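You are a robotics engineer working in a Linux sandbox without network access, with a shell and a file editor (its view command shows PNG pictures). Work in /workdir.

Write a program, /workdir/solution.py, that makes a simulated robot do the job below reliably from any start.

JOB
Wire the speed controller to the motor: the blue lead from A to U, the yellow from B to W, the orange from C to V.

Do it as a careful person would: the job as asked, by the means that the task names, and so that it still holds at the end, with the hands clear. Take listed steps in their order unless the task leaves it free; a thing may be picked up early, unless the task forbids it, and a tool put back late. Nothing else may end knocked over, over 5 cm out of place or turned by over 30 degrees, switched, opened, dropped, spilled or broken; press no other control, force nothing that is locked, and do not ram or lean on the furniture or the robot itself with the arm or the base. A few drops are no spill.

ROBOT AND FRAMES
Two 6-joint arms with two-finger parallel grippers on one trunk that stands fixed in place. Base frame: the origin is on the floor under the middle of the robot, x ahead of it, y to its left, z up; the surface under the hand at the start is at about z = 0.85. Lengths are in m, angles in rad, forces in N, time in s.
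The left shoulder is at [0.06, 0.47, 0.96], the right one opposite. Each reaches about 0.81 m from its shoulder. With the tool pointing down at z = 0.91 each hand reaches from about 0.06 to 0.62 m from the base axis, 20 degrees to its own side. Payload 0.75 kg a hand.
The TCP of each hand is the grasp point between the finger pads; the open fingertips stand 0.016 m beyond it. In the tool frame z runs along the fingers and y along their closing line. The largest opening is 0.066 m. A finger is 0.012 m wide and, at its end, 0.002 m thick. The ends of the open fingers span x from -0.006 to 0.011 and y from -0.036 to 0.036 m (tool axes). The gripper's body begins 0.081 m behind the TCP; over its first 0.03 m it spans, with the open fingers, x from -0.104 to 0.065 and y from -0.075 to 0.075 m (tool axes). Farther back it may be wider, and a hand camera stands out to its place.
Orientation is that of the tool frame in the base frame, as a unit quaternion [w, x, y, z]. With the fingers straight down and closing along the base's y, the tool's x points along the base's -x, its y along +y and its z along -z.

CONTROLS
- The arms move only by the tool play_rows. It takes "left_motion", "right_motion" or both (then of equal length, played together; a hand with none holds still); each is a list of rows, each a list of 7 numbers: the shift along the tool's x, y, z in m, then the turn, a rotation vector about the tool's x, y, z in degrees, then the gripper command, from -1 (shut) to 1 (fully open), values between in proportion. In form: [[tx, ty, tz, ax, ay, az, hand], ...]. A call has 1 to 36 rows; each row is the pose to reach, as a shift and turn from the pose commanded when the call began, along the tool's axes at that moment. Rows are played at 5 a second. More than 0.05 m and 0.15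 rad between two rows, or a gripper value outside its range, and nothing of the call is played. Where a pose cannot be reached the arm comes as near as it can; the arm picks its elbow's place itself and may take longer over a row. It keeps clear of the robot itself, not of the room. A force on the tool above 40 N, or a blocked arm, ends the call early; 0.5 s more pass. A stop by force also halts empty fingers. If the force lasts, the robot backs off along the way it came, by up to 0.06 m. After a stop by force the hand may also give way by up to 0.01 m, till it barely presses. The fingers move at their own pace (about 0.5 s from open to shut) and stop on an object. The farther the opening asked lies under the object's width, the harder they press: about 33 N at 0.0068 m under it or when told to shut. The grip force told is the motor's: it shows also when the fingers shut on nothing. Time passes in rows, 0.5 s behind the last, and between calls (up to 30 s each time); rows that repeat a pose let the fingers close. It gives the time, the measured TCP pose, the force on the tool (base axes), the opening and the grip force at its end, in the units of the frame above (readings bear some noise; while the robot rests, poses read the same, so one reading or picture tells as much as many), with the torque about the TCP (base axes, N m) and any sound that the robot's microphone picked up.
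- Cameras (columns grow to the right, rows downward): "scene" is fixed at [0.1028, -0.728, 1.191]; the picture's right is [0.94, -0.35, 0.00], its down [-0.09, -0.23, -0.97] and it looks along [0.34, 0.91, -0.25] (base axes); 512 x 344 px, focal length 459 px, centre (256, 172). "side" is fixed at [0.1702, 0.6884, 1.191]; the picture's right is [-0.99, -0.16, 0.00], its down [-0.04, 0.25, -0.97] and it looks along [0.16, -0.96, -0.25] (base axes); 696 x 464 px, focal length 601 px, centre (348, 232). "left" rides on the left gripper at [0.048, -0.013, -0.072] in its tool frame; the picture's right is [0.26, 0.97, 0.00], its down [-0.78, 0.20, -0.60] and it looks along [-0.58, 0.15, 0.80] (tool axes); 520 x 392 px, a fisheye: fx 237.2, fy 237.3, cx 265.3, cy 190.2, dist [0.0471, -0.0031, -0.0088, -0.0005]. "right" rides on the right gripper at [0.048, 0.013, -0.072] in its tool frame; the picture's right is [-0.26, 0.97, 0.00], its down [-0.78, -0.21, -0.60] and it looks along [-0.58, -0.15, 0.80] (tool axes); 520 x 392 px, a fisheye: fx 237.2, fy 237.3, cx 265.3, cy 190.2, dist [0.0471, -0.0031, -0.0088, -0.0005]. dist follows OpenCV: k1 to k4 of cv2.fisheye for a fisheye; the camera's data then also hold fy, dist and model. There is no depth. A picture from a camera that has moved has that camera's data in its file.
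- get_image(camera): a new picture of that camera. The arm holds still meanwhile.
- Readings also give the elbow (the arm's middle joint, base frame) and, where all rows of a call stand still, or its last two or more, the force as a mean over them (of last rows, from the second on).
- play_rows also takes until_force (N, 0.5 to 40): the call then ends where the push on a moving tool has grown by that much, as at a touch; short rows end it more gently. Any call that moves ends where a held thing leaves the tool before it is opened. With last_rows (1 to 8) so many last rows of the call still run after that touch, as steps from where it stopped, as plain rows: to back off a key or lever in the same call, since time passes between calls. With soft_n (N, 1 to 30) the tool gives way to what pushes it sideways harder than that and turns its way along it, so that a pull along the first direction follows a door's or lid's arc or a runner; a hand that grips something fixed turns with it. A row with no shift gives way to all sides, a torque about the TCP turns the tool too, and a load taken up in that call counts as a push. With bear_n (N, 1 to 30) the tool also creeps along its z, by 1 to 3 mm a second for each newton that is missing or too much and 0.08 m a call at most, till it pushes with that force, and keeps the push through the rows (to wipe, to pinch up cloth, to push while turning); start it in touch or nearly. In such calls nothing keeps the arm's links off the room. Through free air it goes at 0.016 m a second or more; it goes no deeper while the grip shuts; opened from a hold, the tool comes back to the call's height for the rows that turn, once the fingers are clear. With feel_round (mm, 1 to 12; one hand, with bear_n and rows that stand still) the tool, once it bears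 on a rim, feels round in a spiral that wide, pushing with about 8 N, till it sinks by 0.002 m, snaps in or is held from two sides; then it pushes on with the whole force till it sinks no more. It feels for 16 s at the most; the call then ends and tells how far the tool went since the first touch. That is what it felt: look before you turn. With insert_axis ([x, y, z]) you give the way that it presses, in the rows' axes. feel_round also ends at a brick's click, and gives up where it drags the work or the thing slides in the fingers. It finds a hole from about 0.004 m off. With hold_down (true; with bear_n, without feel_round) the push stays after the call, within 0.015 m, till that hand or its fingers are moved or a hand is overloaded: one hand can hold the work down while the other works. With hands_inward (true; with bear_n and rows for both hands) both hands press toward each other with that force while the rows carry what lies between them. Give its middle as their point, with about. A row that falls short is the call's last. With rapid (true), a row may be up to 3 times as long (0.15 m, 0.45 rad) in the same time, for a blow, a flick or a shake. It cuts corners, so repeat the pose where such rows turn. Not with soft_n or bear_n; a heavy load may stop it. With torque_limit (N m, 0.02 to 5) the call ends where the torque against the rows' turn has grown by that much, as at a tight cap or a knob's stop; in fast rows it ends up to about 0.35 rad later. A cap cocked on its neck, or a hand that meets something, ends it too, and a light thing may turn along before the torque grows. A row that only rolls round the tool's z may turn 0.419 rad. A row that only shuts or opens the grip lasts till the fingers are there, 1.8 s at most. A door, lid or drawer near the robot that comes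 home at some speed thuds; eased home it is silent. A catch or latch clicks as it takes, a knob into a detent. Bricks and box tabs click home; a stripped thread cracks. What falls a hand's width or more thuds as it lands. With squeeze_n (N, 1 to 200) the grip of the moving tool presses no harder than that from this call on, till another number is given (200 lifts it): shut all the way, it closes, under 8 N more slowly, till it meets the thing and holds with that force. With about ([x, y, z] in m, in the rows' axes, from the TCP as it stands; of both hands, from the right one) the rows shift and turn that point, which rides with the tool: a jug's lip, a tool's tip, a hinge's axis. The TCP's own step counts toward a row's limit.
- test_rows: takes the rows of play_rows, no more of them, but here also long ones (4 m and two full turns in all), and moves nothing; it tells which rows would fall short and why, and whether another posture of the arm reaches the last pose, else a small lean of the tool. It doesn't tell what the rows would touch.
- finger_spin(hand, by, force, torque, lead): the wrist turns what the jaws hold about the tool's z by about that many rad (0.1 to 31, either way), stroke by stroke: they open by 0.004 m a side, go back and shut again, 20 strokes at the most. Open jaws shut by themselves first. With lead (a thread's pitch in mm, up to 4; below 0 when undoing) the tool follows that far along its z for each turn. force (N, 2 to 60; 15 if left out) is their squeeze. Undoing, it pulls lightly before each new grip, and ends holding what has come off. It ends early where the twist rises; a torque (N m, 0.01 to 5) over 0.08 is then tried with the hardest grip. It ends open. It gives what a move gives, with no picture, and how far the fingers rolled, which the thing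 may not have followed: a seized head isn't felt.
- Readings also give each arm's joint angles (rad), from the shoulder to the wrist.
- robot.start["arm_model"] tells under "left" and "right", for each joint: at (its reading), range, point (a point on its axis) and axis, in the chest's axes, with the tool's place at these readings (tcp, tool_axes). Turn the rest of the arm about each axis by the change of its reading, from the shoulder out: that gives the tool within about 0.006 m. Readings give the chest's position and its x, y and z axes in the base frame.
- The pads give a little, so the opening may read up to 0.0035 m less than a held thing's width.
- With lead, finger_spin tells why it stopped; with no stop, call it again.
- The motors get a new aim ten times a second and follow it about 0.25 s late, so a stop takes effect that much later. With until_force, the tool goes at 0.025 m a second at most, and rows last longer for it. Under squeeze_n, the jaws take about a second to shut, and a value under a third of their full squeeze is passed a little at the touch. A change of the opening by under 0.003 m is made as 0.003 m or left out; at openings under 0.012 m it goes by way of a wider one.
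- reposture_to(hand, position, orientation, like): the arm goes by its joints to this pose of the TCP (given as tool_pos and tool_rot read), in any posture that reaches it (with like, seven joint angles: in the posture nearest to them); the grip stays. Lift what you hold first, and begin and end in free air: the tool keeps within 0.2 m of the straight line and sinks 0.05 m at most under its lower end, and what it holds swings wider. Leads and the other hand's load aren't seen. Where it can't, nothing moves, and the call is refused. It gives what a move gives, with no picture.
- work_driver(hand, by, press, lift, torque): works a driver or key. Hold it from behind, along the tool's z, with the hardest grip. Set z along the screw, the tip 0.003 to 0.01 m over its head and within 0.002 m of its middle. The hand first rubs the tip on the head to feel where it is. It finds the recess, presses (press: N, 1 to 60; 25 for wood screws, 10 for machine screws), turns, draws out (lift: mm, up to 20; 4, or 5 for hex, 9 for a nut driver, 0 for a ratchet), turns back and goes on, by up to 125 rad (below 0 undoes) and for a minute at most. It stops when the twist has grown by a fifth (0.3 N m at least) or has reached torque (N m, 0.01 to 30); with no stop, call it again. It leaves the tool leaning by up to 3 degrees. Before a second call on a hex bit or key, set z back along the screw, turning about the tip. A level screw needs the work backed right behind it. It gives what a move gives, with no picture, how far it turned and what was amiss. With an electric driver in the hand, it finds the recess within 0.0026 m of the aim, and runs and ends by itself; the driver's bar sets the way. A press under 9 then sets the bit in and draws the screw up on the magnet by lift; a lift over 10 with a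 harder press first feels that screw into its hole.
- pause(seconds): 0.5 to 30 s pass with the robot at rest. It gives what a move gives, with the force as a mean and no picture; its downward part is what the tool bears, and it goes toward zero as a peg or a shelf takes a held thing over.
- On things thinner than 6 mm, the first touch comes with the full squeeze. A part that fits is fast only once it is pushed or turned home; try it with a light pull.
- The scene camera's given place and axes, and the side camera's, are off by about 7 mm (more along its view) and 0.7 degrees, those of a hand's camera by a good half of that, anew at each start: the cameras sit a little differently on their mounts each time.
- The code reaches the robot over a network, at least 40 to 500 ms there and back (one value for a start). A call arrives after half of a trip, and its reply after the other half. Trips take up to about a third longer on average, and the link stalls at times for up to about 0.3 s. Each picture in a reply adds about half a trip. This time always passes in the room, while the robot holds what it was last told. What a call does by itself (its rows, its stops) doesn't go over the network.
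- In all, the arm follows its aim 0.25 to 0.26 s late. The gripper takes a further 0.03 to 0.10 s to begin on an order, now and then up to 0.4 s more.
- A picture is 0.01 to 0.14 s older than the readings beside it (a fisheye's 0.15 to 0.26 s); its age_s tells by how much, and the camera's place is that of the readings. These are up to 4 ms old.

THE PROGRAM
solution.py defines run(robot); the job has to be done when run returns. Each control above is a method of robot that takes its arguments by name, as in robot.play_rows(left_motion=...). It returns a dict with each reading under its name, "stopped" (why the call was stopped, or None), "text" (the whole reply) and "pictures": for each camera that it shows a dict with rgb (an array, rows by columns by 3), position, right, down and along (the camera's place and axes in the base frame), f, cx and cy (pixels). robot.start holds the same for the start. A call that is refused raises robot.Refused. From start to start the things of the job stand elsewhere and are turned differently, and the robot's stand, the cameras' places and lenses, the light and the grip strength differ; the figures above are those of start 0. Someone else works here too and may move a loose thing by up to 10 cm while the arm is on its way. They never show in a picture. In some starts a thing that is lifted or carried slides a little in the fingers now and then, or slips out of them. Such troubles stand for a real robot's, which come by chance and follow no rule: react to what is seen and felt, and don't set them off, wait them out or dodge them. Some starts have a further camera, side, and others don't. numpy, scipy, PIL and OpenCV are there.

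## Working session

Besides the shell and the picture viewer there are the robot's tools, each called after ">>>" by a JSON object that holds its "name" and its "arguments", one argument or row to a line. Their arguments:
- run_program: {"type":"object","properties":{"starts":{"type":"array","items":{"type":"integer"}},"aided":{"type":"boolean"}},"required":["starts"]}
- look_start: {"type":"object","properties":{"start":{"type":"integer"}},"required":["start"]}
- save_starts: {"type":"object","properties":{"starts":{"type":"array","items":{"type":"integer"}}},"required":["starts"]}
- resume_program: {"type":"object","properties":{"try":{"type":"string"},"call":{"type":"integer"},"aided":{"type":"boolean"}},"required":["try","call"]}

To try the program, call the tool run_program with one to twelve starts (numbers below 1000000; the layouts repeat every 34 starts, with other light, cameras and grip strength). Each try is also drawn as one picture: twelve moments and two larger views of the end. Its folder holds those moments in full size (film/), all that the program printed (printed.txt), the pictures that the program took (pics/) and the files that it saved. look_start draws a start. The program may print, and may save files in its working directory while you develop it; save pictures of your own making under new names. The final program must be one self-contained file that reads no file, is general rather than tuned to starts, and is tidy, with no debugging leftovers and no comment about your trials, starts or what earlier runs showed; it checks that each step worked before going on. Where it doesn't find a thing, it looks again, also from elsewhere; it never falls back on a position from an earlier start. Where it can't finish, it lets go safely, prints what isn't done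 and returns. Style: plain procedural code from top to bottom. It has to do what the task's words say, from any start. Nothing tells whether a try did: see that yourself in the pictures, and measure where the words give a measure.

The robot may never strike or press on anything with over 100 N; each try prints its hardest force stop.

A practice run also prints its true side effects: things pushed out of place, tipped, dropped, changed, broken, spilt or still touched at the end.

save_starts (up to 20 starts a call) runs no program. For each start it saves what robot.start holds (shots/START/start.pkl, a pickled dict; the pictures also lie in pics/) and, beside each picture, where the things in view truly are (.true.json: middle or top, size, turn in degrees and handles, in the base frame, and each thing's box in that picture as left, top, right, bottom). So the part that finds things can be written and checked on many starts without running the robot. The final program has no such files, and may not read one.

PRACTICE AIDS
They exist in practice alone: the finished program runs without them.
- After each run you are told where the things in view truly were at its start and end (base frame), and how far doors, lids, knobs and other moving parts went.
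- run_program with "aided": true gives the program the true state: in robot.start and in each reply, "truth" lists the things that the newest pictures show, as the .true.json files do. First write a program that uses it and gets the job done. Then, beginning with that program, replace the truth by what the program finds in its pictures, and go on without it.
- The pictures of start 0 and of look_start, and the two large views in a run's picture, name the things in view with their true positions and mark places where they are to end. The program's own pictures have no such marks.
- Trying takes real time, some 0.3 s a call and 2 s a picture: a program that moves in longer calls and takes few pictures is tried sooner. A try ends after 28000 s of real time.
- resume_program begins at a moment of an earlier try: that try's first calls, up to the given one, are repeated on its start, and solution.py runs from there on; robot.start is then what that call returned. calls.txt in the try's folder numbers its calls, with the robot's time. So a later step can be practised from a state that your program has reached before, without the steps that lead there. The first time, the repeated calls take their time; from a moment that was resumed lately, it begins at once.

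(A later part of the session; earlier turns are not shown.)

```bash
cd /workdir && cut -c1-230 runs/009_start0/printed.txt
```

```text
[5 p1 6s] left True [101.6 100.  106.7]
[10 p3 12s] right True [100.5 100.  100.3]
[12 p4 15s] search True
[23 p9 33s] yellow [-61.7 184.2   5.9] 0.9954813320149222
[23 p9 33s] yellow [-80.5  88.9   7.2] 0.8770869886907546
    miss [-0.2 -1.3  1.1 -4.4 -3.   2.6] tips -0.576102869558099 plug 4.371903757720588 [-2.6  2.4 15.6]
    width 0.0109
    held [ -0.9   0.5   0.4   0.  -15.5  -2.2] 0.92 [ 0.6  0.1  0.4  0.1 27.   6.8]
    held [-0.2 -0.1  0.2  0.   4.9  2.1] 0.98 [ 0.6  0.1  0.4  0.1 26.3  6.6]
[34 p14 45s] standoff tip [-25.2  -0.7  -2.9] axis [999.9  -6.7 -13.4] F [-0.4 -0.1  0.7] [1.9 1.6 0.3] [(True, np.float64(1.04), np.int64(57))]
       truth tip [-27.5   0.   -1. ] -90.0 89 stand [0.487, -0.015, 0.883] -90.0
[35 p14 50s] True
[37 p15 52s] True
[38 p16 52s] touch [11.1 41.8 60.7] [-0.2 -1.6 10.2]
[39 p16 54s] hold 8 [11.7 40.9 61.4] [ 7.1  6.3 14.8]
[40 p16 55s] hold 16 [11.9 40.3 61.7] [ 6.8  5.1 18.9]
[41 p16 56s] hold 24 [12.4 39.9 61.9] [13.8 12.1 30. ]
[42 p17 56s] [10.8 41.4 60.9]
    held [-1.6 -0.4  0.8  0.  88.3 11. ] 0.57 [ 0.2  0.1  0.2  0.1 10.2  5.2]
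[45 p19 58s] near tip [-13.5   1.6   0.5] axis [995.7 -23.7 -89.2] F [-2.6  2.6 -0.4] [ 7.3  5.9 28.2] [(True, np.float64(0.95), np.int64(64)), (True, np.float64(0.84), np.int64(83))]
       truth tip [-13.5   2.    2. ] -91.0 90 stand [0.487, -0.015, 0.884] -90.0
    held [ 0.1  0.1 -0.   0.  -3.4  0.5] 0.55 [0.2 0.1 0.2 0.1 9.5 5.5]
[48 p21 60s] near tip [-2.8 -0.4  0.4] axis [1000.     3.6    6.5] F [ 1.1 -0.2  2.2] [ 6.4  6.4 25.5] [(True, np.float64(0.96), np.int64(76)), (True, np.float64(0.75), np.int64(83))]
       truth tip [-3.5 -1.   0. ] -91.0 95 stand [0.487, -0.015, 0.884] -90.0
    held [ -0.2   0.1   0.5  -0.  -29.5   6.9] 0.53 [ 0.3  0.1  0.2  0.1 10.3  5.7]
[51 p23 62s] in tip [-0.6 -1.1 -2.1] axis [999.8  19.8   7.9] F [-12.6   9.3   5. ] [ 7.9  6.  25.9] [(True, np.float64(0.97), np.int64(71)), (True, np.float64(0.76), np.int64(83))]
       truth tip [-0.5 -2.  -2. ] -90.0 95 stand [0.487, -0.015, 0.883] -90.0
    held [ -0.3   0.3   1.1  -0.  -84.6  14.7] 0.57 [ 0.3  0.1  0.3  0.1 11.3  5.6]
[54 p25 65s] push 4 tip [-0.2 -1.3 -2.7] axis [997.9  46.2  45.6] F [-21.6  15.3  -0.5] [ 7.9  5.8 26.2] [(True, np.float64(0.92), np.int64(63)), (True, np.float64(0.78), np.int64(82))]
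       truth tip [-0.5 -3.  -4. ] -89.0 98 stand [0.487, -0.015, 0.883] -90.0
    held [ -0.8   0.1   1.3  -0.  -97.1   9. ] 0.59 [ 0.2  0.1  0.3  0.1 12.2  5.3]
[57 p27 66s] push 8 tip [-0.5 -1.  -2.4] axis [997.4  37.7  61.8] F [-24.   15.2  -2.6] [ 7.3  5.1 27.4] [(True, np.float64(1.0), np.int64(53)), (True, np.float64(0.83), np.int64(82))]
       truth tip [-0.5 -2.  -4. ] -91.0 99 stand [0.487, -0.015, 0.883] -90.0
    held [ -1.1   0.1   1.   -0.  -88.4   2.4] 0.59 [ 0.2  0.1  0.3  0.1 13.7  5.4]
[60 p29 68s] push 12 tip [-0.7 -1.2 -2.4] axis [997.5  28.9  64. ] F [-26.8  15.9  -3.4] [ 7.1  6.  26.7] [(True, np.float64(1.0), np.int64(52)), (True, np.float64(0.87), np.int64(83))]
       truth tip [-0.5 -2.  -4. ] -91.0 99 stand [0.487, -0.015, 0.883] -90.0
    held [ -2.6  -0.    0.6  -0.  151.  -42.7] 0.66 [ 0.2  0.1  0.3  0.1 11.5  5.2]
[63 p31 70s] push 16 tip [ 6.7 -0.2 -1.9] axis [ 989.8  -61.3 -128.7] F [-26.   15.   -4.8] [ 7.5  5.6 25.7] [(True, np.float64(0.96), np.int64(67)), (True, np.float64(0.85), np.int64(80))]
       truth tip [8.5 2.  1. ] -93.0 87 stand [0.488, -0.016, 0.883] -91.0
   !! play_rows stopped in row 3 (left hand): the force on the tool passed its limit at 40 N (the readings are from after the stop); the commanded pose is now the measured one []
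    held [-1.  -0.4 -0.4  0.  34.3 15.7] 0.67 [ 0.2  0.1  0.2  0.1 10.8  5.1]
[66 p33 72s] push 20 tip [ 7.4 -0.9 -2.5] axis [ 988.3  -33.9 -148.4] F [-0.8 -0.7 -3.5] [-1.2 -0.7  0.4] [(True, np.float64(0.89), np.int64(71)), (True, np.float64(0.8), np.int64(82))]
       truth tip [10.5  2.   1. ] -91.0 87 stand [0.49, -0.017, 0.883] -92.0
    held [ -0.5   0.2  -2.4  -0.  160.1  -7.5] 0.57 [0.2 0.1 0.3 0.1 9.7 5.7]
[69 p35 74s] push 24 tip [39.6  0.6 -0.5] axis [993.7 -72.9 -84.6] F [  4.9  -7.3 -13.8] [-0.3 -0.6 -0.3] [(False, np.float64(0.12), np.int64(93)), (False, np.float64(0.14), np.int64(81))]
       truth tip [25.5  4.   2. ] -94.0 88 stand [0.503, -0.018, 0.884] -96.0
[76 p37 85s] real 129 cpu 9
......................................................................................................................................................................................................................................
```

```bash
cd /workdir && ls && wc -l src/*.py && cat src/a_geometry.py src/b_pictures.py
```

```text
G.pkl
MN.pkl
__pycache__
an1.py
an2.py
build.py
crops.py
dev.py
fing.pkl
fing.py
fing2.py
kin.py
lay.pkl
lay.py
mont.py
per.py
pics
rec.py
runs
shots
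sol.py
solution.py
src
st1.py
st2.py
st3.pkl
st3.py
st4.pkl
st4.py
st5.py
start0
summ.py
t1.pkl
t1.py
t1.txt
t2.py
t3.py
t4.py
t5.py
v
vis.py
zoom.py
   81 src/a_geometry.py
  123 src/b_pictures.py
  124 src/c_stand.py
   82 src/d_plugs.py
  203 src/e_arms.py
   87 src/f_looking.py
   95 src/g_handling.py
  795 total
import cv2
import numpy as np
from scipy.ndimage import map_coordinates
from scipy.spatial.transform import Rotation

BENCH = 0.85
X, Y, Z = np.eye(3)


# ------------------------------------------------------------------ geometry

def frame(position=(0, 0, 0), rotation=np.eye(3)):
    T = np.eye(4)
    T[:3, :3], T[:3, 3] = rotation, position
    return T


def turn(vector):
    return cv2.Rodrigues(np.array(vector, float))[0]


def turn_vector(R):
    return Rotation.from_matrix(R).as_rotvec()


def inverse(T):
    return frame(-T[:3, :3].T @ T[:3, 3], T[:3, :3].T)


def carry(T, points):
    return np.asarray(points, float) @ T[:3, :3].T + T[:3, 3]


def nudged(T, x):
    """T shifted by x[:3] and turned by x[3:], both along its own axes."""
    return T @ frame(x[:3], turn(x[3:]))


def shifted(T, shift):
    return frame(T[:3, 3] + shift, T[:3, :3])


def offset(T, goal):
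    """The nudge that takes T to goal."""
    D = inverse(T) @ goal
    return np.r_[D[:3, 3], turn_vector(D[:3, :3])]


def heading(T):
    return np.arctan2(T[1, 0], T[0, 0])


def unit(v):
    v = np.asarray(v, float)
    return v / (np.linalg.norm(v, axis=-1, keepdims=True) + 1e-12)


def between(a, b, count, start=0.0, stop=1.0):
    return np.asarray(a) + np.linspace(start, stop, count)[:, None] * np.subtract(b, a)


def slopes(function, x):
    here = function(x)
    return np.stack([(function(x + 1e-5 * e) - here) / 1e-5 for e in np.eye(len(x))], 1)


def least_squares(residuals, x, prior, scale, rounds=3):
    """Robust Gauss-Newton under a zero-mean prior covariance; gives x and its covariance."""
    information = np.linalg.inv(prior)
    for _ in range(rounds):
        r, J = residuals(x), slopes(residuals, x)
        weight = (1 + (r / scale) ** 2) ** -1.5
        H = J.T @ (J * weight[:, None]) + information
        x = x - np.linalg.solve(H, J.T @ (weight * r) + information @ x)
    return x, np.linalg.inv(H)


def variances(*spreads):
    return np.diag(np.square(np.hstack(spreads)))


# ------------------------------------------------------------------ pictures

HUES = {"blue": (200, 240), "yellow": (37, 66), "orange": (13, 33), "red": (-20, 12)}
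CONTRASTS = {"blue": (-1, 0, 1), "yellow": (0.5, 0.5, -1), "orange": (1, 0, -1), "red": (1, -1, 0)}

# Outline of one finger in the tool frame, y counted outward from the pad.
TIP_BACK, TIP_FRONT = np.array([0.0051, 0.0006, 0.0218]), np.array([-0.0042, -0.0001, 0.0193])
ROOT_FRONT, KNUCKLE = np.array([-0.0319, 0.0077, -0.055]), np.array([0.0149, 0.0237, -0.0293])
FINGER_BULGE = KNUCKLE + np.array([[0.004, 0, -0.002], [0.01, 0.004, -0.008], [0.02, 0.05, -0.02],
                                   [0, 0.07, -0.06], [-0.03, 0.03, -0.085]])
FINGER_OUTLINES = ([ROOT_FRONT, TIP_FRONT, TIP_BACK, KNUCKLE, *FINGER_BULGE],
                   [ROOT_FRONT, TIP_FRONT, TIP_BACK, (0.018, 0.006, -0.05)])


def blur(image, sigma):
    return cv2.GaussianBlur(image.astype(np.float32), (0, 0), sigma)


def ramp(value, low, high):
    return np.clip((value - low) / (high - low), 0, 1).astype(np.float32)


def sample(field, pixels, outside=0.0):
    return map_coordinates(field, [pixels[..., 1], pixels[..., 0]], order=1, cval=outside)


def camera_pose(picture):
    axes = np.array([picture["right"], picture["down"], picture["along"]]).T
    return frame(picture["position"], Rotation.from_matrix(axes).as_matrix())


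def project(view, points):
    """Fisheye pixels of points that are given in the camera's frame."""
    x, y, z = points[..., 0], points[..., 1], points[..., 2]
    r = np.hypot(x, y) + 1e-12
    angle, k = np.arctan2(r, z), view["dist"]
    s = np.minimum(angle * angle, 2)
    scale = angle * (1 + s * (k[0] + s * (k[1] + s * (k[2] + s * k[3])))) / r
    return np.stack([view["cx"] + view["f"] * x * scale, view["cy"] + view["fy"] * y * scale], -1)


def prepare(picture, gains):
    """A picture together with the colour maps that the searches use."""
    view = dict(picture)
    rgb = blur(picture["rgb"], 0.6) * np.float32(gains) / 255
    hue, saturation, value = cv2.split(cv2.cvtColor(rgb, cv2.COLOR_RGB2HSV))
    hue = (hue + 60) % 360 - 60
    for name, (low, high) in HUES.items():
        bright = ramp(value, 0.1, 0.2) if name == "red" else ramp(value, 0.28, 0.48)
        view[name] = ramp(hue, low - 3, low + 3) * ramp(-hue, -high - 3, -high + 3) * ramp(saturation, 0.45, 0.6) * bright
    view["pale"] = ramp(rgb.min(2), 0.2, 0.36) * ramp(rgb[..., 0] - rgb[..., 2], -0.12, -0.04) * ramp(-saturation, -0.62, -0.5)
    view["colour"], view["hidden"] = rgb, np.zeros(hue.shape, np.float32)
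    return view


def finger_points(points, side, opening):
    return (np.asarray(points, float) + opening / 2 * Y) * (1, side, 1)


def outline_mask(view, T, corners):
    """The pixels inside a ring of corners that T takes into the camera's frame."""
    path = np.vstack([between(a, b, 12) for a, b in zip(corners, np.roll(corners, -1, 0))])
    mask = np.zeros(view["hidden"].shape, np.uint8)
    return cv2.fillPoly(mask, [np.round(project(view, carry(T, path))).astype(np.int32)], 1)


def hand_mask(view, mount, opening):
    """The pixels that show the hand itself or lie outside the lens."""
    rows, columns = np.indices(view["hidden"].shape)
    mask = np.hypot(columns - view["cx"], rows - view["cy"]) > 1.07 * view["f"]
    for side in (-1, 1):
        for outline in FINGER_OUTLINES:
            mask |= outline_mask(view, inverse(mount), finger_points(outline, side, opening)) > 0
    return mask.astype(np.float32)


def match_edges(view, T, points, along, outward, field, reach, least):
    """Rows (point, normal, pixel) for the edge points at which the field falls outward within reach."""
    pixels = project(view, carry(T, points))
    normals = unit(project(view, carry(T, points + 1e-4 * along)) - pixels)[:, ::-1] * (1, -1)
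    normals *= np.sign(((project(view, carry(T, points + 1e-4 * outward)) - pixels) * normals).sum(1))[:, None]
    steps = np.arange(-reach - 1.25, reach + 1.3, 0.25)
    profile = sample(field, pixels[:, None] + steps[None, :, None] * normals[:, None])
    fall, steps = profile[:, :-10] - profile[:, 10:], steps[5:-5]
    best = np.argmax(fall * (1 - 0.3 * (steps / reach) ** 2), 1)
    peak = fall[np.arange(len(best)), best]
    weight = np.maximum(fall - 0.6 * peak[:, None], 0) * (np.abs(steps - steps[best, None]) < 2.1) + 1e-12
    found = pixels + (weight @ steps / weight.sum(1))[:, None] * normals
    good = (peak > least) & (best > 0) & (best < len(steps) - 1)
    for step in (-2.5, 2.5):
        good &= sample(view["hidden"], found + step * normals, 1.0) < 0.1
    return np.hstack([points, normals, found])[good]


def misfit(view, T, rows):
    return ((project(view, carry(T, rows[:, :3])) - rows[:, 5:7]) * rows[:, 3:5]).sum(1)


def match_fingers(view, mount, reach):
    """Rows that tie the fingers' outlines to a picture with a light background."""
    darkness = -np.log(view["colour"].max(2) + 0.12) if reach > 5 else -view["colour"].max(2)
    rows = []
    for side in (-1, 1):
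        knuckle, back, front, root = finger_points([KNUCKLE, TIP_BACK, TIP_FRONT, ROOT_FRONT], side, view["opening"])
        edges = [(knuckle, back, between(knuckle, back, 14, 0.2, 0.93), X)]
        if side * mount[1, 3] < 0 or view["opening"] > 0.05:
            edges += [(back, front, between(back, front, 4, 0.25, 0.75), Z - side * Y),
                      (front, root, between(front, root, 16, 0.06, 0.95), -side * Y)]
        for a, b, points, outward in edges:
            rows.append(match_edges(view, inverse(mount), points, unit(b - a), outward, darkness, reach, 0.1))
    return np.vstack(rows)


def fit_mount(views, mount):
    """Where the camera sits on the hand, and the share of outline points that agree."""
    x = np.zeros(6)
    for reach in (22, 14, 8, 4, 3):
        matches = [match_fingers(view, nudged(mount, x), reach) for view in views]
        residuals = lambda x: np.hstack([misfit(v, inverse(nudged(mount, x)), m) for v, m in zip(views, matches)]) / 0.5
        x, _ = least_squares(residuals, x, variances([0.004] * 3, [0.007] * 3), reach / 1.5)
    return nudged(mount, x), (np.abs(residuals(x)) < 2).sum() / (55 * len(views))
```

```bash
cd /workdir && cat src/c_stand.py src/d_plugs.py
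```

```text
# ------------------------------------------------------------------ the test stand
# Its frame: origin on the bench under the middle of the socket faces, x into them, y to the left, z up.

SOCKETS = {name: np.array([0, y, 0.032]) for name, y in zip("ABCUVW", (0.122, 0.086, 0.05, -0.05, -0.086, -0.122))}
INNER, OUTER, FOOT, TOP, BLOCK_DEPTH = 0.0308, 0.1412, 0.0141, 0.058, 0.0225
LABEL_LOW, LABEL_HIGH = 0.0416, 0.0563

# Straight edges: the two ends, the outward side, and the mix of red, green and blue that falls there.
STAND_EDGES = [
    ((0, INNER, LABEL_LOW), (0, OUTER, LABEL_LOW), -Z, (0, 1, 0)),
    ((0, INNER, LABEL_HIGH), (0, OUTER, LABEL_HIGH), Z, (0, 1, 0)),
    ((0.022, INNER, TOP), (0.022, OUTER, TOP), X, (0, 1, 0)),
    ((0, INNER, FOOT), (0, OUTER, FOOT), -Z, CONTRASTS["red"]),
    ((0, INNER, FOOT), (0, INNER, LABEL_LOW), -Y, CONTRASTS["red"]),
    ((0, OUTER, FOOT), (0, OUTER, LABEL_LOW), Y, CONTRASTS["red"]),
    ((0, -INNER, FOOT), (0, -OUTER, FOOT), -Z, (1, 0, 0)),
    ((BLOCK_DEPTH, -INNER, TOP), (BLOCK_DEPTH, -OUTER, TOP), X, (1, 0, 0)),
    ((0, -INNER, FOOT), (0, -INNER, TOP), Y, (1, 0, 0)),
    ((0, -OUTER, FOOT), (0, -OUTER, TOP), -Y, (1, 0, 0))]


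def stand_patches():
    """Points on and round the stand, each with how much red and how much pale speak for it there."""
    rows = [(*centre, -2, -2) for centre in SOCKETS.values()]
    for y in np.arange(0.036, 0.14, 0.009):
        rows += [(0, y, 0.019, 1, -1), (0, y, 0.024, 1, -1), (0, y, 0.039, 0.5, -0.5), (0, -y, 0.019, -1, 1),
                 (0, -y, 0.024, -1, 1), (0, -y, 0.040, -1, 1), (0.034, -y, TOP, -0.5, -0.5)]
        for side in (-y, y):
            rows += [(0, side, 0.046, -1, 1), (0, side, 0.054, -1, 1), (0.01, side, TOP, -1, 1),
                     (0, side, 0.008, -1, -1), (-0.012, side, 0, -1, -1)]
    for z in np.arange(0.016, 0.054, 0.005):
        rows += [(0, y, z, -1, -1) for y in (-0.152, -0.145, -0.018, 0.018, 0.145, 0.152)]
    return np.array(rows)


STAND_PATCHES = stand_patches()


def patch_values(view, field, poses, points):
    """The field at these points for each of many poses, nought where they are hidden."""
    poses, points = poses.astype(np.float32), points.astype(np.float32)
    pixels = project(view, points @ poses[:, :3, :3].transpose(0, 2, 1) + poses[:, None, :3, 3])
    return cv2.remap(field * (1 - view["hidden"]), pixels.astype(np.float32), None, cv2.INTER_LINEAR)


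def stand_scores(view, poses, smooth):
    """How well the stand's colours fit at each pose in the camera: 1 for a perfect view of all of it."""
    fields = {3: blur(view["red"], smooth), 4: blur(view["pale"], smooth)}
    total = sum(patch_values(view, field, poses, STAND_PATCHES[:, :3]) @ STAND_PATCHES[:, k] for k, field in fields.items())
    return total / np.maximum(STAND_PATCHES[:, 3:], 0).sum()


def frames(x):
    poses = np.tile(np.eye(4), (len(x), 1, 1))
    poses[:, :3, 3], poses[:, :3, :3] = x[:, :3], Rotation.from_rotvec(x[:, 3:]).as_matrix()
    return poses


def search(score, prior, counts):
    """The nudge with the best score(nudges, smooth), by random search in a shrinking cloud."""
    random, root = np.random.default_rng(0), np.linalg.cholesky(prior)
    seeds = np.zeros((1, 6))
    for count, size, smooth in zip(counts, (1.3, 0.4, 0.25, 0.12, 0.06), (3, 2.5, 2, 1.5, 1)):
        z = np.vstack([seeds, seeds[random.integers(len(seeds), size=count)] + size * random.normal(size=(count, 6))])
        scores = score(z @ root.T, smooth)
        order = np.argsort(0.004 * (z ** 2).sum(1) - scores)
        seeds = z[order[:15]]
    return root @ seeds[0], scores[order[0]]


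def match_socket(view, T, centre, reach):
    """The pixel at which a socket shows, searched within reach (m) on its face, or None."""
    cell, half = 0.00025, 30
    span = half + int(reach / cell)
    across, up = np.meshgrid(*[np.arange(-span, span + 1) * cell] * 2)
    pixels = project(view, carry(T, centre + np.stack([0 * up, across, up], -1)))
    shown, patch = sample(view["hidden"], pixels, 1.0) < 0.1, sample(view["colour"][..., 0], pixels)
    radius = np.hypot(across, up)[span - half:span + half + 1, span - half:span + half + 1]
    pattern = np.select([radius < 0.0022, radius < 0.0032, radius < 0.0041, radius < 0.0062], [0.05, 0.85, 0.1, 0.45], 1.0)
    pixel_size, disc = np.linalg.norm(carry(T, centre)) / view["f"] / cell, np.float32(radius < 0.0075)
    best, found = 0.6, None
    for soft in (0.8, 1.4):
        scores = cv2.matchTemplate(patch, blur(pattern, soft * pixel_size), cv2.TM_CCOEFF_NORMED, mask=disc)
        scores = np.nan_to_num(scores, posinf=0, neginf=0)
        row, column = np.unravel_index(scores.argmax(), scores.shape)
        inside = 0 < min(row, column) and max(row, column) < len(scores) - 1
        whole = shown[row:row + 2 * half + 1, column:column + 2 * half + 1][radius < 0.0062].mean() > 0.97
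        if inside and whole and scores[row, column] > best:
            fine = [(a - c) / (2 * (a - 2 * b + c) - 1e-9) for a, b, c in
                    (scores[row, column - 1:column + 2], scores[row - 1:row + 2, column])]
            spot = centre + cell * np.array([0, column + fine[0] + half - span, row + fine[1] + half - span])
            best, found = scores[row, column], project(view, carry(T, spot))
    return found


def match_stand(view, T, reach, taken):
    """Rows that tie the stand's edges and free sockets to the picture, and how many might have."""
    eye, rows, possible = inverse(T)[:3, 3], [np.zeros((0, 7))], 0
    for a, b, outward, mix in STAND_EDGES:
        if outward[1] and (eye - a) @ outward > -0.003 or outward[0] and eye[2] < TOP + 0.03:
            continue
        count = int(np.linalg.norm(np.subtract(b, a)) / 0.005)
        points = between(a, b, count, 0.6 / count, 1 - 0.6 / count)
        possible += (sample(view["hidden"], project(view, carry(T, points)), 1.0) < 0.1).sum()
        field = view["colour"] @ np.float32(mix)
        rows.append(match_edges(view, T, points, unit(np.subtract(b, a)), outward, field, reach, 0.06))
    for name, centre in SOCKETS.items():
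        pixel = None if name in taken else match_socket(view, T, centre, 0.0007 * reach + 0.0005)
        if pixel is not None:
            rows.append([[*centre, 2.5, 0, *pixel], [*centre, 0, 2.5, *pixel]])
    return np.vstack(rows), possible


def fit_stand(view, guess, prior, x, taken):
    """Refines the nudge x of the stand's guessed pose in the camera.

    Gives it with its covariance, the number of points that agree and the number that might have."""
    for reach in (7, 4, 2.5, 2):
        rows, possible = match_stand(view, nudged(guess, x), reach, taken)
        residuals = lambda x: misfit(view, nudged(guess, x), rows) / 0.7
        x, covariance = least_squares(residuals, x, prior, reach / 1.4)
    return x, covariance, (np.abs(residuals(x)) < 1.5).sum(), possible


# ------------------------------------------------------------------ plugs
# A plug's frame: origin in the middle of the shoulder that meets the socket, x along the pin.

PIN, BODY, RADIUS = 0.015, 0.0242, 0.00625
CONE, CONE_WIDE, CONE_NARROW = 0.0093, 0.0045, 0.0027


def plug_outline(eye):
    """Points of the plug's outline as seen from eye, with the outline's direction and outward side at each."""
    facing, distance = np.arctan2(eye[2], eye[1]), np.hypot(eye[1], eye[2])
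    ring = lambda angle: np.array([0, np.cos(facing + angle), np.sin(facing + angle)])
    rows = []
    for side in (-1, 1):
        for x0, r0, x1, r1, count in ((0, RADIUS, -BODY, RADIUS, 12), (-BODY, CONE_WIDE, -BODY - CONE, CONE_NARROW, 4)):
            grazing = ring(side * np.arccos(np.clip((r0 + (r1 - r0) / (x1 - x0) * (eye[0] - x0)) / distance, -1, 1)))
            a, b = x0 * X + r0 * grazing, x1 * X + r1 * grazing
            rows += [(*p, *unit(b - a), *grazing) for p in between(a, b, count, 0.35 if x0 else 0.06, 0.92)]
        for x, outward, angles in ((0, X, (0.1, 0.3, 0.5, 0.7, 0.9, 1.1)), (-BODY, -X, (0.95, 1.15))):
            for angle in angles:
                angle = side * (np.pi - angle if (eye[0] - x) * outward[0] > 0 else angle)
                rows.append((*(x * X + RADIUS * ring(angle)), *ring(angle + np.pi / 2), *outward))
    return np.split(np.array(rows), 3, 1)


def match_plug(view, colour, plug, reach):
    T = inverse(view["eye"]) @ plug
    field = view["colour"] @ np.float32(CONTRASTS[colour])
    unmasked = dict(view, hidden=0 * view["hidden"])
    rows = match_edges(unmasked, T, *plug_outline(inverse(T)[:3, 3]), field, reach, 0.06)
    return rows[sample(field, rows[:, 5:7] - 2.5 * rows[:, 3:5]) > 0.2]


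def fit_plug(views, colour, guess, prior, x=np.zeros(6), reaches=(6, 4, 2.5, 2)):
    """The plug's pose from its outline in one or more views, its covariance and the share of points that agree."""
    for reach in reaches:
        matches = [(view, match_plug(view, colour, nudged(guess, x), reach)) for view in views]
        residuals = lambda x: np.hstack([misfit(v, inverse(v["eye"]) @ nudged(guess, x), m) for v, m in matches]) / 0.7
        x, covariance = least_squares(residuals, x, prior, reach / 1.4)
    return nudged(guess, x), covariance, (np.abs(residuals(x)) < 1.5).sum() / (48 * len(views))


# Points in and round a plug, each with how much the lead's colour there speaks for it.
PLUG_PATCHES = np.array([(x, y, 0, 1) for x in (-0.003, -0.008, -0.012, -0.016, -0.021) for y in (-0.0035, 0, 0.0035)]
                        + [(x, 0, 0, 2) for x in (-0.027, -0.031, -0.035, -0.039)]
                        + [(x, y, 0, -1) for x in (-0.004, -0.012, -0.02) for y in (-0.011, 0.011)]
                        + [(x, y, 0, -1) for x in (-0.032, -0.038) for y in (-0.0075, 0.0075)]
                        + [(x, y, 0, -1.5) for x in (0.008, 0.012) for y in (-0.003, 0, 0.003)])
LYING = variances(0.004, 0.004, 0.002, 1e-4, 0.04, 0.15)
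MAP_CELL, MAP_CORNER, MAP_SHAPE = 0.001, np.array([0.08, -0.45]), (620, 1150)


def plug_scores(view, colour, poses):
    values = patch_values(view, view[colour], inverse(view["eye"]) @ poses, PLUG_PATCHES[:, :3])
    return values @ PLUG_PATCHES[:, 3] / np.maximum(PLUG_PATCHES[:, 3], 0).sum()


def bench_pixels(view, height):
    """For each cell of the bench's map, the pixel that shows the point at this height above it."""
    cells = np.stack(np.indices(MAP_SHAPE, np.float32), -1) * np.float32(MAP_CELL) + np.float32(MAP_CORNER)
    T = inverse(view["eye"]).astype(np.float32)
    return project(view, cells @ T[:3, :2].T + np.float32(carry(T, (0, 0, BENCH + height)))).astype(np.float32)


def lying_plugs(view, colours):
    """The plugs of these colours that the view shows lying on the bench, as (colour, pose, quality)."""
    pixels, found = bench_pixels(view, RADIUS), []
    grid = np.stack(np.meshgrid(np.arange(-6, 7, 2) / 1000, np.arange(-6, 7, 2) / 1000, np.arange(0, 6.28, 0.13)), -1).reshape(-1, 3)
    trials = frames(np.insert(grid, [2, 2, 2], 0, 1)) @ frame(BODY / 2 * X)
    for colour in colours:
        shown = cv2.remap(view[colour] * (1 - view["hidden"]), pixels, None, cv2.INTER_LINEAR)
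        blobs = blur(shown, 4.5) - 1.2 * blur(shown, 14)
        peaks = np.argwhere((blobs == cv2.dilate(blobs, np.ones((21, 21)))) & (blobs > 0.22))
        for peak in sorted(peaks, key=lambda peak: -blobs[tuple(peak)])[:8]:
            poses = frame((*(MAP_CORNER + MAP_CELL * peak), BENCH + RADIUS)) @ trials
            scores = plug_scores(view, colour, poses)
            if scores.max() > 0.55:
                pose, _, share = fit_plug([view], colour, poses[scores.argmax()], LYING)
                if share > 0.6 and all(np.linalg.norm(pose[:3, 3] - other[:3, 3]) > 0.008 for _, other, _ in found):
                    found.append((colour, pose, share * scores.max()))
    return found
```

```bash
cd /workdir && cat src/e_arms.py src/f_looking.py
```

```text
# ------------------------------------------------------------------ arms
# The readings come from the motors, so a Kalman filter tracks what they leave out: for each arm the offsets of the
# joints and of the tool and the joints' slack, and with them the stand's place and heading.

JOINTS = [0, 1, 3, 4, 5, 6]
STIFFNESS = np.array([200.0, 330, 200, 60, 100, 10])
LAG_RISING = np.array([-0.004, 0.003, 0.002, -0.004, -0.006, -0.005])
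LAG_FALLING = np.array([0.004, 0.028, 0.018, 0.004, 0.006, 0.005])
SLACK = np.array([0.002, 0.003, 0.003, 0.01, 0.012, 0.01])
ARM_ERRORS = variances([0.01, 0.015, 0.02, 0.04, 0.04, 0.04], [0.003] * 3, [0.025] * 3, SLACK)
FULL_OPENING = 0.066
HAND_SPHERES = np.array([[0, 0, 0.008, 0.013], [-0.004, 0, -0.015, 0.022], [-0.008, 0, -0.048, 0.036],
                         [-0.012, -0.055, -0.095, 0.027], [-0.012, 0.055, -0.095, 0.027], [-0.01, 0, -0.1, 0.04],
                         [0, 0, -0.15, 0.04], [-0.078, 0, -0.115, 0.033], [0.05, 0, -0.078, 0.022]])


def read_pose(reading, hand):
    w, x, y, z = reading[hand + "_tool_rot"]
    return frame(reading[hand + "_tool_pos"], Rotation.from_quat([x, y, z, w]).as_matrix())


def new_arm(start, hand, first_state):
    model, pose = start["arm_model"][hand], read_pose(start, hand)
    arm = {"hand": hand, "side": 1 if hand == "left" else -1, "states": first_state + np.arange(18),
           "chest": frame(start["chest position"], Rotation.from_matrix(np.transpose(start["chest axes"])).as_matrix()),
           "rest": frame(model["tcp"], Rotation.from_matrix(np.transpose(model["tool_axes"])).as_matrix()),
           "at": np.array(model["at"])[JOINTS], "range": np.array(model["range"])[JOINTS],
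           "points": np.array(model["point"])[JOINTS], "axes": unit(np.array(model["axis"])[JOINTS]),
           "mount": inverse(pose) @ camera_pose(start["pictures"][hand]), "gains": np.ones(3),
           "lags": np.array([LAG_RISING, LAG_FALLING]), "opening": start[hand + "_grip_width"], "asked": FULL_OPENING}
    arm["q"] = read_joints(arm, start)
    arm["aim"] = arm["q"] - arm["lags"].mean(0)
    arm["command"] = kinematics(arm, arm["aim"])[0]
    return arm


def kinematics(arm, q):
    """The tool's pose, its Jacobian and the joints' places."""
    T, points, axes = arm["chest"], np.empty((6, 3)), np.empty((6, 3))
    for j, (point, axis) in enumerate(zip(arm["points"], arm["axes"])):
        points[j], axes[j] = carry(T, point), T[:3, :3] @ axis
        R = turn(axis * (q[j] - arm["at"][j]))
        T = T @ frame(point - R @ point, R)
    T = T @ arm["rest"]
    return T, np.vstack([np.cross(axes, T[:3, 3] - points).T, axes.T]), points


def inverse_kinematics(arm, goal, q):
    for _ in range(25):
        T, J, _ = kinematics(arm, q)
        error = np.r_[goal[:3, 3] - T[:3, 3], turn_vector(goal[:3, :3] @ T[:3, :3].T)]
        if np.abs(error).max() < 1e-6:
            return q
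        step = J.T @ np.linalg.solve(J @ J.T + 1e-6 * np.eye(6), error)
        q = q + step * min(1, 0.5 / np.abs(step).max())
    return None


def tool_pose(cell, arm, q=None, state=None):
    """Where the tool truly is at the joint readings q."""
    errors = (cell["state"] if state is None else state)[arm["states"]]
    return nudged(kinematics(arm, (arm["q"] if q is None else q) + errors[:6] + errors[12:])[0], errors[6:12])


def stand_pose(cell, state=None):
    x, y, angle = (cell["state"] if state is None else state)[:3]
    return frame((x, y, BENCH), turn(angle * Z))


def joints_for(cell, arm, goal, seed=None, margin=1.0):
    """Joint readings that put the tool truly at goal, well inside the arm's reach, or None."""
    errors = cell["state"][arm["states"]]
    goal = goal @ inverse(nudged(np.eye(4), errors[6:12]))
    if seed is None:
        x, y = goal[:2, 3] - carry(arm["chest"], arm["points"][0])[:2]
        swing, yaw = np.arctan2(y, x), heading(goal) + np.pi
        seed = np.array([-arm["side"] * swing, 0.4, 1.2, 0, 1.5, arm["side"] * (yaw - swing)])
    q = inverse_kinematics(arm, goal, seed)
    if q is None:
        return None
    q = (q - errors[:6] - errors[12:] + np.pi) % (2 * np.pi) - np.pi
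    inside = (q > arm["range"][:, 0] + 0.15 * margin).all() and (q < arm["range"][:, 1] - 0.15 * margin).all()
    return q if inside and q[2] > 0.15 + 0.3 * margin and q[4] > 0.15 + 0.2 * margin and abs(q[3]) < 1.9 else None


def hand_axes(yaw, tilt, roll):
    """Fingers down and closing across the heading yaw; tilt swings them forward and roll to the left."""
    return turn(yaw * Z) @ turn(roll * X) @ turn((np.pi - tilt) * Y)


def hand_spheres(cell, arm, q):
    """Centres and radii of balls that cover the hand and the forearm."""
    elbow, wrist = kinematics(arm, q)[2][[2, 4]]
    centres = np.vstack([carry(tool_pose(cell, arm, q), HAND_SPHERES[:, :3]), between(wrist, elbow, 6)])
    return centres, np.r_[HAND_SPHERES[:, 3], [0.045] * 6]


def gap_between(cell, arm, q, other, other_q):
    (a, a_radii), (b, b_radii) = hand_spheres(cell, arm, q), hand_spheres(cell, other, other_q)
    return (np.linalg.norm(a[:, None] - b, axis=2) - a_radii[:, None] - b_radii).min()


def loosen(cell, arm, amount):
    """After a move or a load, less is known of the joints' slack."""
    slack, kept = arm["states"][12:], np.exp(-amount / 0.4)
    cell["state"][slack] *= kept
    cell["covariance"][slack] *= kept
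    cell["covariance"][:, slack] *= kept
    cell["covariance"][slack, slack] += (1 - kept ** 2) * SLACK ** 2


def read_joints(arm, reading):
    """The joint readings, refined by the finer reading of the tool's position."""
    q = np.array(reading[arm["hand"] + "_joint angles"])[JOINTS]
    T, J, _ = kinematics(arm, q)
    return q + J[:3].T @ np.linalg.solve(J[:3] @ J[:3].T + 0.005 * np.eye(3), reading[arm["hand"] + "_tool_pos"] - T[:3, 3])


def take_reading(cell, reading):
    for arm in cell["arms"]:
        q = read_joints(arm, reading)
        loosen(cell, arm, np.abs(q - arm["q"]).max())
        arm["q"], arm["opening"] = q, reading[arm["hand"] + "_grip_width"]
        arm["force"] = np.array(reading[arm["hand"] + "_force"])


def play(cell, arm, aims, **options):
    """Commands these joint aims, one a row; tells why the call was stopped, if it was."""
    grip = float(np.clip(2 * arm["asked"] / FULL_OPENING - 1, -1, 1))
    for first in range(0, len(aims), 36):
        poses = [kinematics(arm, aim)[0] for aim in aims[first:first + 36]]
        steps = [offset(arm["command"], pose) for pose in poses]
        rows = [[*map(float, step[:3]), *map(float, np.degrees(step[3:])), grip] for step in steps]
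        reading = cell["robot"].play_rows(**{arm["hand"] + "_motion": rows}, **options)
        take_reading(cell, reading)
        arm["aim"], arm["command"] = aims[first + len(poses) - 1], poses[-1]
        if reading["stopped"] or "out of reach" in reading["text"]:
            arm["aim"], arm["command"] = arm["q"], read_pose(reading, arm["hand"])
            return reading["stopped"] or "out of reach"
    return None


def aims_along(arm, path):
    """Joint aims that take the readings along this path, leading each joint by its friction and sag."""
    aims, last, aim = [], arm["q"], arm["aim"]
    for q in path:
        moving = np.abs(q - last) > 0.0004
        goal = np.where(moving, q - np.where(q > last, *arm["lags"]), aim)
        change = np.abs(offset(kinematics(arm, aim)[0], kinematics(arm, goal)[0]))
        count = int(max(np.linalg.norm(change[:3]) / 0.045, np.linalg.norm(change[3:]) / 0.135)) + 1
        aims += list(between(aim, goal, count + 1)[1:])
        last, aim = np.where(moving, q, last), goal
    return aims


def path_to(cell, arm, start, goal, pace):
    """Joint readings from start to goal, with the tool on a straight line, easing in and out."""
    a, b = tool_pose(cell, arm, start), tool_pose(cell, arm, goal)
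    length = max(np.linalg.norm(b[:3, 3] - a[:3, 3]) / pace, np.abs(goal - start).max() / (4 * pace))
    path = []
    for share in np.sin(np.linspace(0, np.pi / 2, int(1.3 * length) + 2)[1:-1]) ** 1.5:
        q = start + share * (goal - start)
        straight = frame(a[:3, 3] + share * (b[:3, 3] - a[:3, 3]), tool_pose(cell, arm, q)[:3, :3])
        better = joints_for(cell, arm, straight, q, margin=0)
        path.append(q if better is None else better)
    return path + [goal]


def move(cell, arm, *goals, pace=0.03, free=True):
    """Takes the tool through these poses; tells whether it went all the way. Free moves teach the joints' lags."""
    path, before = [arm["q"]], arm["q"]
    for goal in goals:
        q = joints_for(cell, arm, goal, margin=0)
        if q is None:
            return False
        path += path_to(cell, arm, path[-1], q, pace)
    aims = aims_along(arm, path[1:])
    if play(cell, arm, aims + aims[-1:]):
        return False
    last_leg = path[-1] - path[max(0, len(path) - 3)]
    for j in np.flatnonzero((np.abs(last_leg) > 0.001) & free):
        way = int(last_leg[j] < 0)
        surprise = np.clip(arm["q"][j] - arm["aim"][j] - arm["lags"][way, j], -0.012, 0.012)
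        arm["lags"][way, j] += 0.45 * surprise
        arm["lags"][1 - way, j] += 0.15 * surprise * (abs(arm["q"][j] - before[j]) > 0.02)
    return True


def set_opening(cell, arm, opening):
    arm["asked"] = opening
    play(cell, arm, [arm["aim"]] * 3)


def reposture(cell, arm, goal):
    """A free move by the joints, after which the commanded pose is known again."""
    aim = joints_for(cell, arm, goal) - arm["lags"].mean(0)
    command = kinematics(arm, aim)[0]
    x, y, z, w = map(float, Rotation.from_matrix(command[:3, :3]).as_quat())
    like = [float(angle) for angle in np.insert(aim, 2, 0)]
    take_reading(cell, cell["robot"].reposture_to(hand=arm["hand"], position=command[:3, 3].tolist(), orientation=[w, x, y, z], like=like))
    arm["aim"], arm["command"] = aim, command


# ------------------------------------------------------------------ looking

def take_picture(cell, arm):
    view = prepare(cell["robot"].get_image(camera=arm["hand"])["pictures"][arm["hand"]], arm["gains"])
    view["opening"], view["eye"] = arm["opening"], tool_pose(cell, arm) @ arm["mount"]
    return view


def calibrate_camera(cell, arm):
    """Shows the fingers against the wall, to learn the camera's seat on the hand and its colour cast."""
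    for across, tilt in ((0.2, 1.15), (0.3, 1.05), (0.15, 1.25)):
        reposture(cell, arm, frame((0.38, arm["side"] * across, BENCH + 0.28), hand_axes(0, tilt, 0)))
        views = []
        for opening in (0.014, FULL_OPENING):
            set_opening(cell, arm, opening)
            views.append(take_picture(cell, arm))
        mount, agreement = fit_mount(views, arm["mount"])
        if agreement > 0.75:
            wall = np.median(views[-1]["colour"][230:320, 225:295].reshape(-1, 3), 0)
            arm["mount"], arm["gains"] = mount, np.clip(wall[1] / wall * WALL_TINT, 0.75, 1.35)
            return True
    return False


WALL_TINT = np.array([1.04, 1, 0.92])


def seen_stand(cell, arm, state):
    return inverse(tool_pose(cell, arm, state=state) @ arm["mount"]) @ stand_pose(cell, state)


def register(cell, arm, view):
    """Fits the stand in this view and, if it is there, updates the filter; tells whether it was."""
    state, covariance = cell["state"], cell["covariance"]
    guess = seen_stand(cell, arm, state)
    H = slopes(lambda s: offset(guess, seen_stand(cell, arm, s)), state)
    prior = H @ covariance @ H.T + variances([1e-4] * 6)
    start = np.zeros(6)
    if np.sqrt(np.trace(prior[:3, :3])) > 0.008:
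        start, _ = search(lambda x, smooth: stand_scores(view, guess @ frames(x), smooth), prior, (4000, 2000, 1500, 1000, 800))
    x, posterior, agreeing, possible = fit_stand(view, guess, 2 * prior, start, cell["plugged"])
    view["share"], view["possible"] = agreeing / max(possible, 1), possible
    if agreeing < max(20, 0.55 * possible):
        return False
    gain = covariance @ H.T @ np.linalg.inv(prior)
    for _ in range(3):
        state = state + gain @ (x - offset(guess, seen_stand(cell, arm, state)))
    kept = prior @ np.linalg.inv(prior + posterior) @ posterior
    cell["state"], cell["covariance"] = state, covariance - gain @ (prior - kept) @ gain.T
    view["eye"] = tool_pose(cell, arm) @ arm["mount"]
    return True


def look(cell, arm):
    """A picture from this hand, with the camera's true pose as far as the stand in it tells."""
    view = take_picture(cell, arm)
    view["hidden"] = hand_mask(view, arm["mount"], arm["opening"])
    view["registered"] = register(cell, arm, view)
    return view


def unsettle_stand(cell, shift, angle):
    cell["covariance"][:3, :3] += variances(shift, shift, angle)


def search_stand(cell, arm, view):
    """Looks for the stand all over the bench in this view."""
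    grid = np.stack(np.meshgrid(np.arange(0.25, 0.68, 0.008), np.arange(-0.3, 0.36, 0.008), np.arange(-0.6, 0.61, 0.1)), -1).reshape(-1, 3)
    poses = frames(np.insert(grid, [2, 2, 2], [BENCH, 0, 0], 1))
    scores = np.hstack([stand_scores(view, inverse(view["eye"]) @ part, 3) for part in np.array_split(poses, 12)])
    kept = cell["state"].copy(), cell["covariance"].copy()
    cell["state"][:3] = grid[scores.argmax()]
    cell["covariance"][:3], cell["covariance"][:, :3] = 0, 0
    unsettle_stand(cell, 0.02, 0.08)
    if scores.max() > 0.2 and register(cell, arm, view):
        return True
    cell["state"], cell["covariance"] = kept
    return False


def new_cell(robot):
    arms = [new_arm(robot.start, "left", 3), new_arm(robot.start, "right", 21)]
    covariance = np.zeros((39, 39))
    covariance[3:21, 3:21], covariance[21:, 21:] = ARM_ERRORS, ARM_ERRORS
    return {"robot": robot, "arms": arms, "state": np.zeros(39), "covariance": covariance, "plugged": {}}
```

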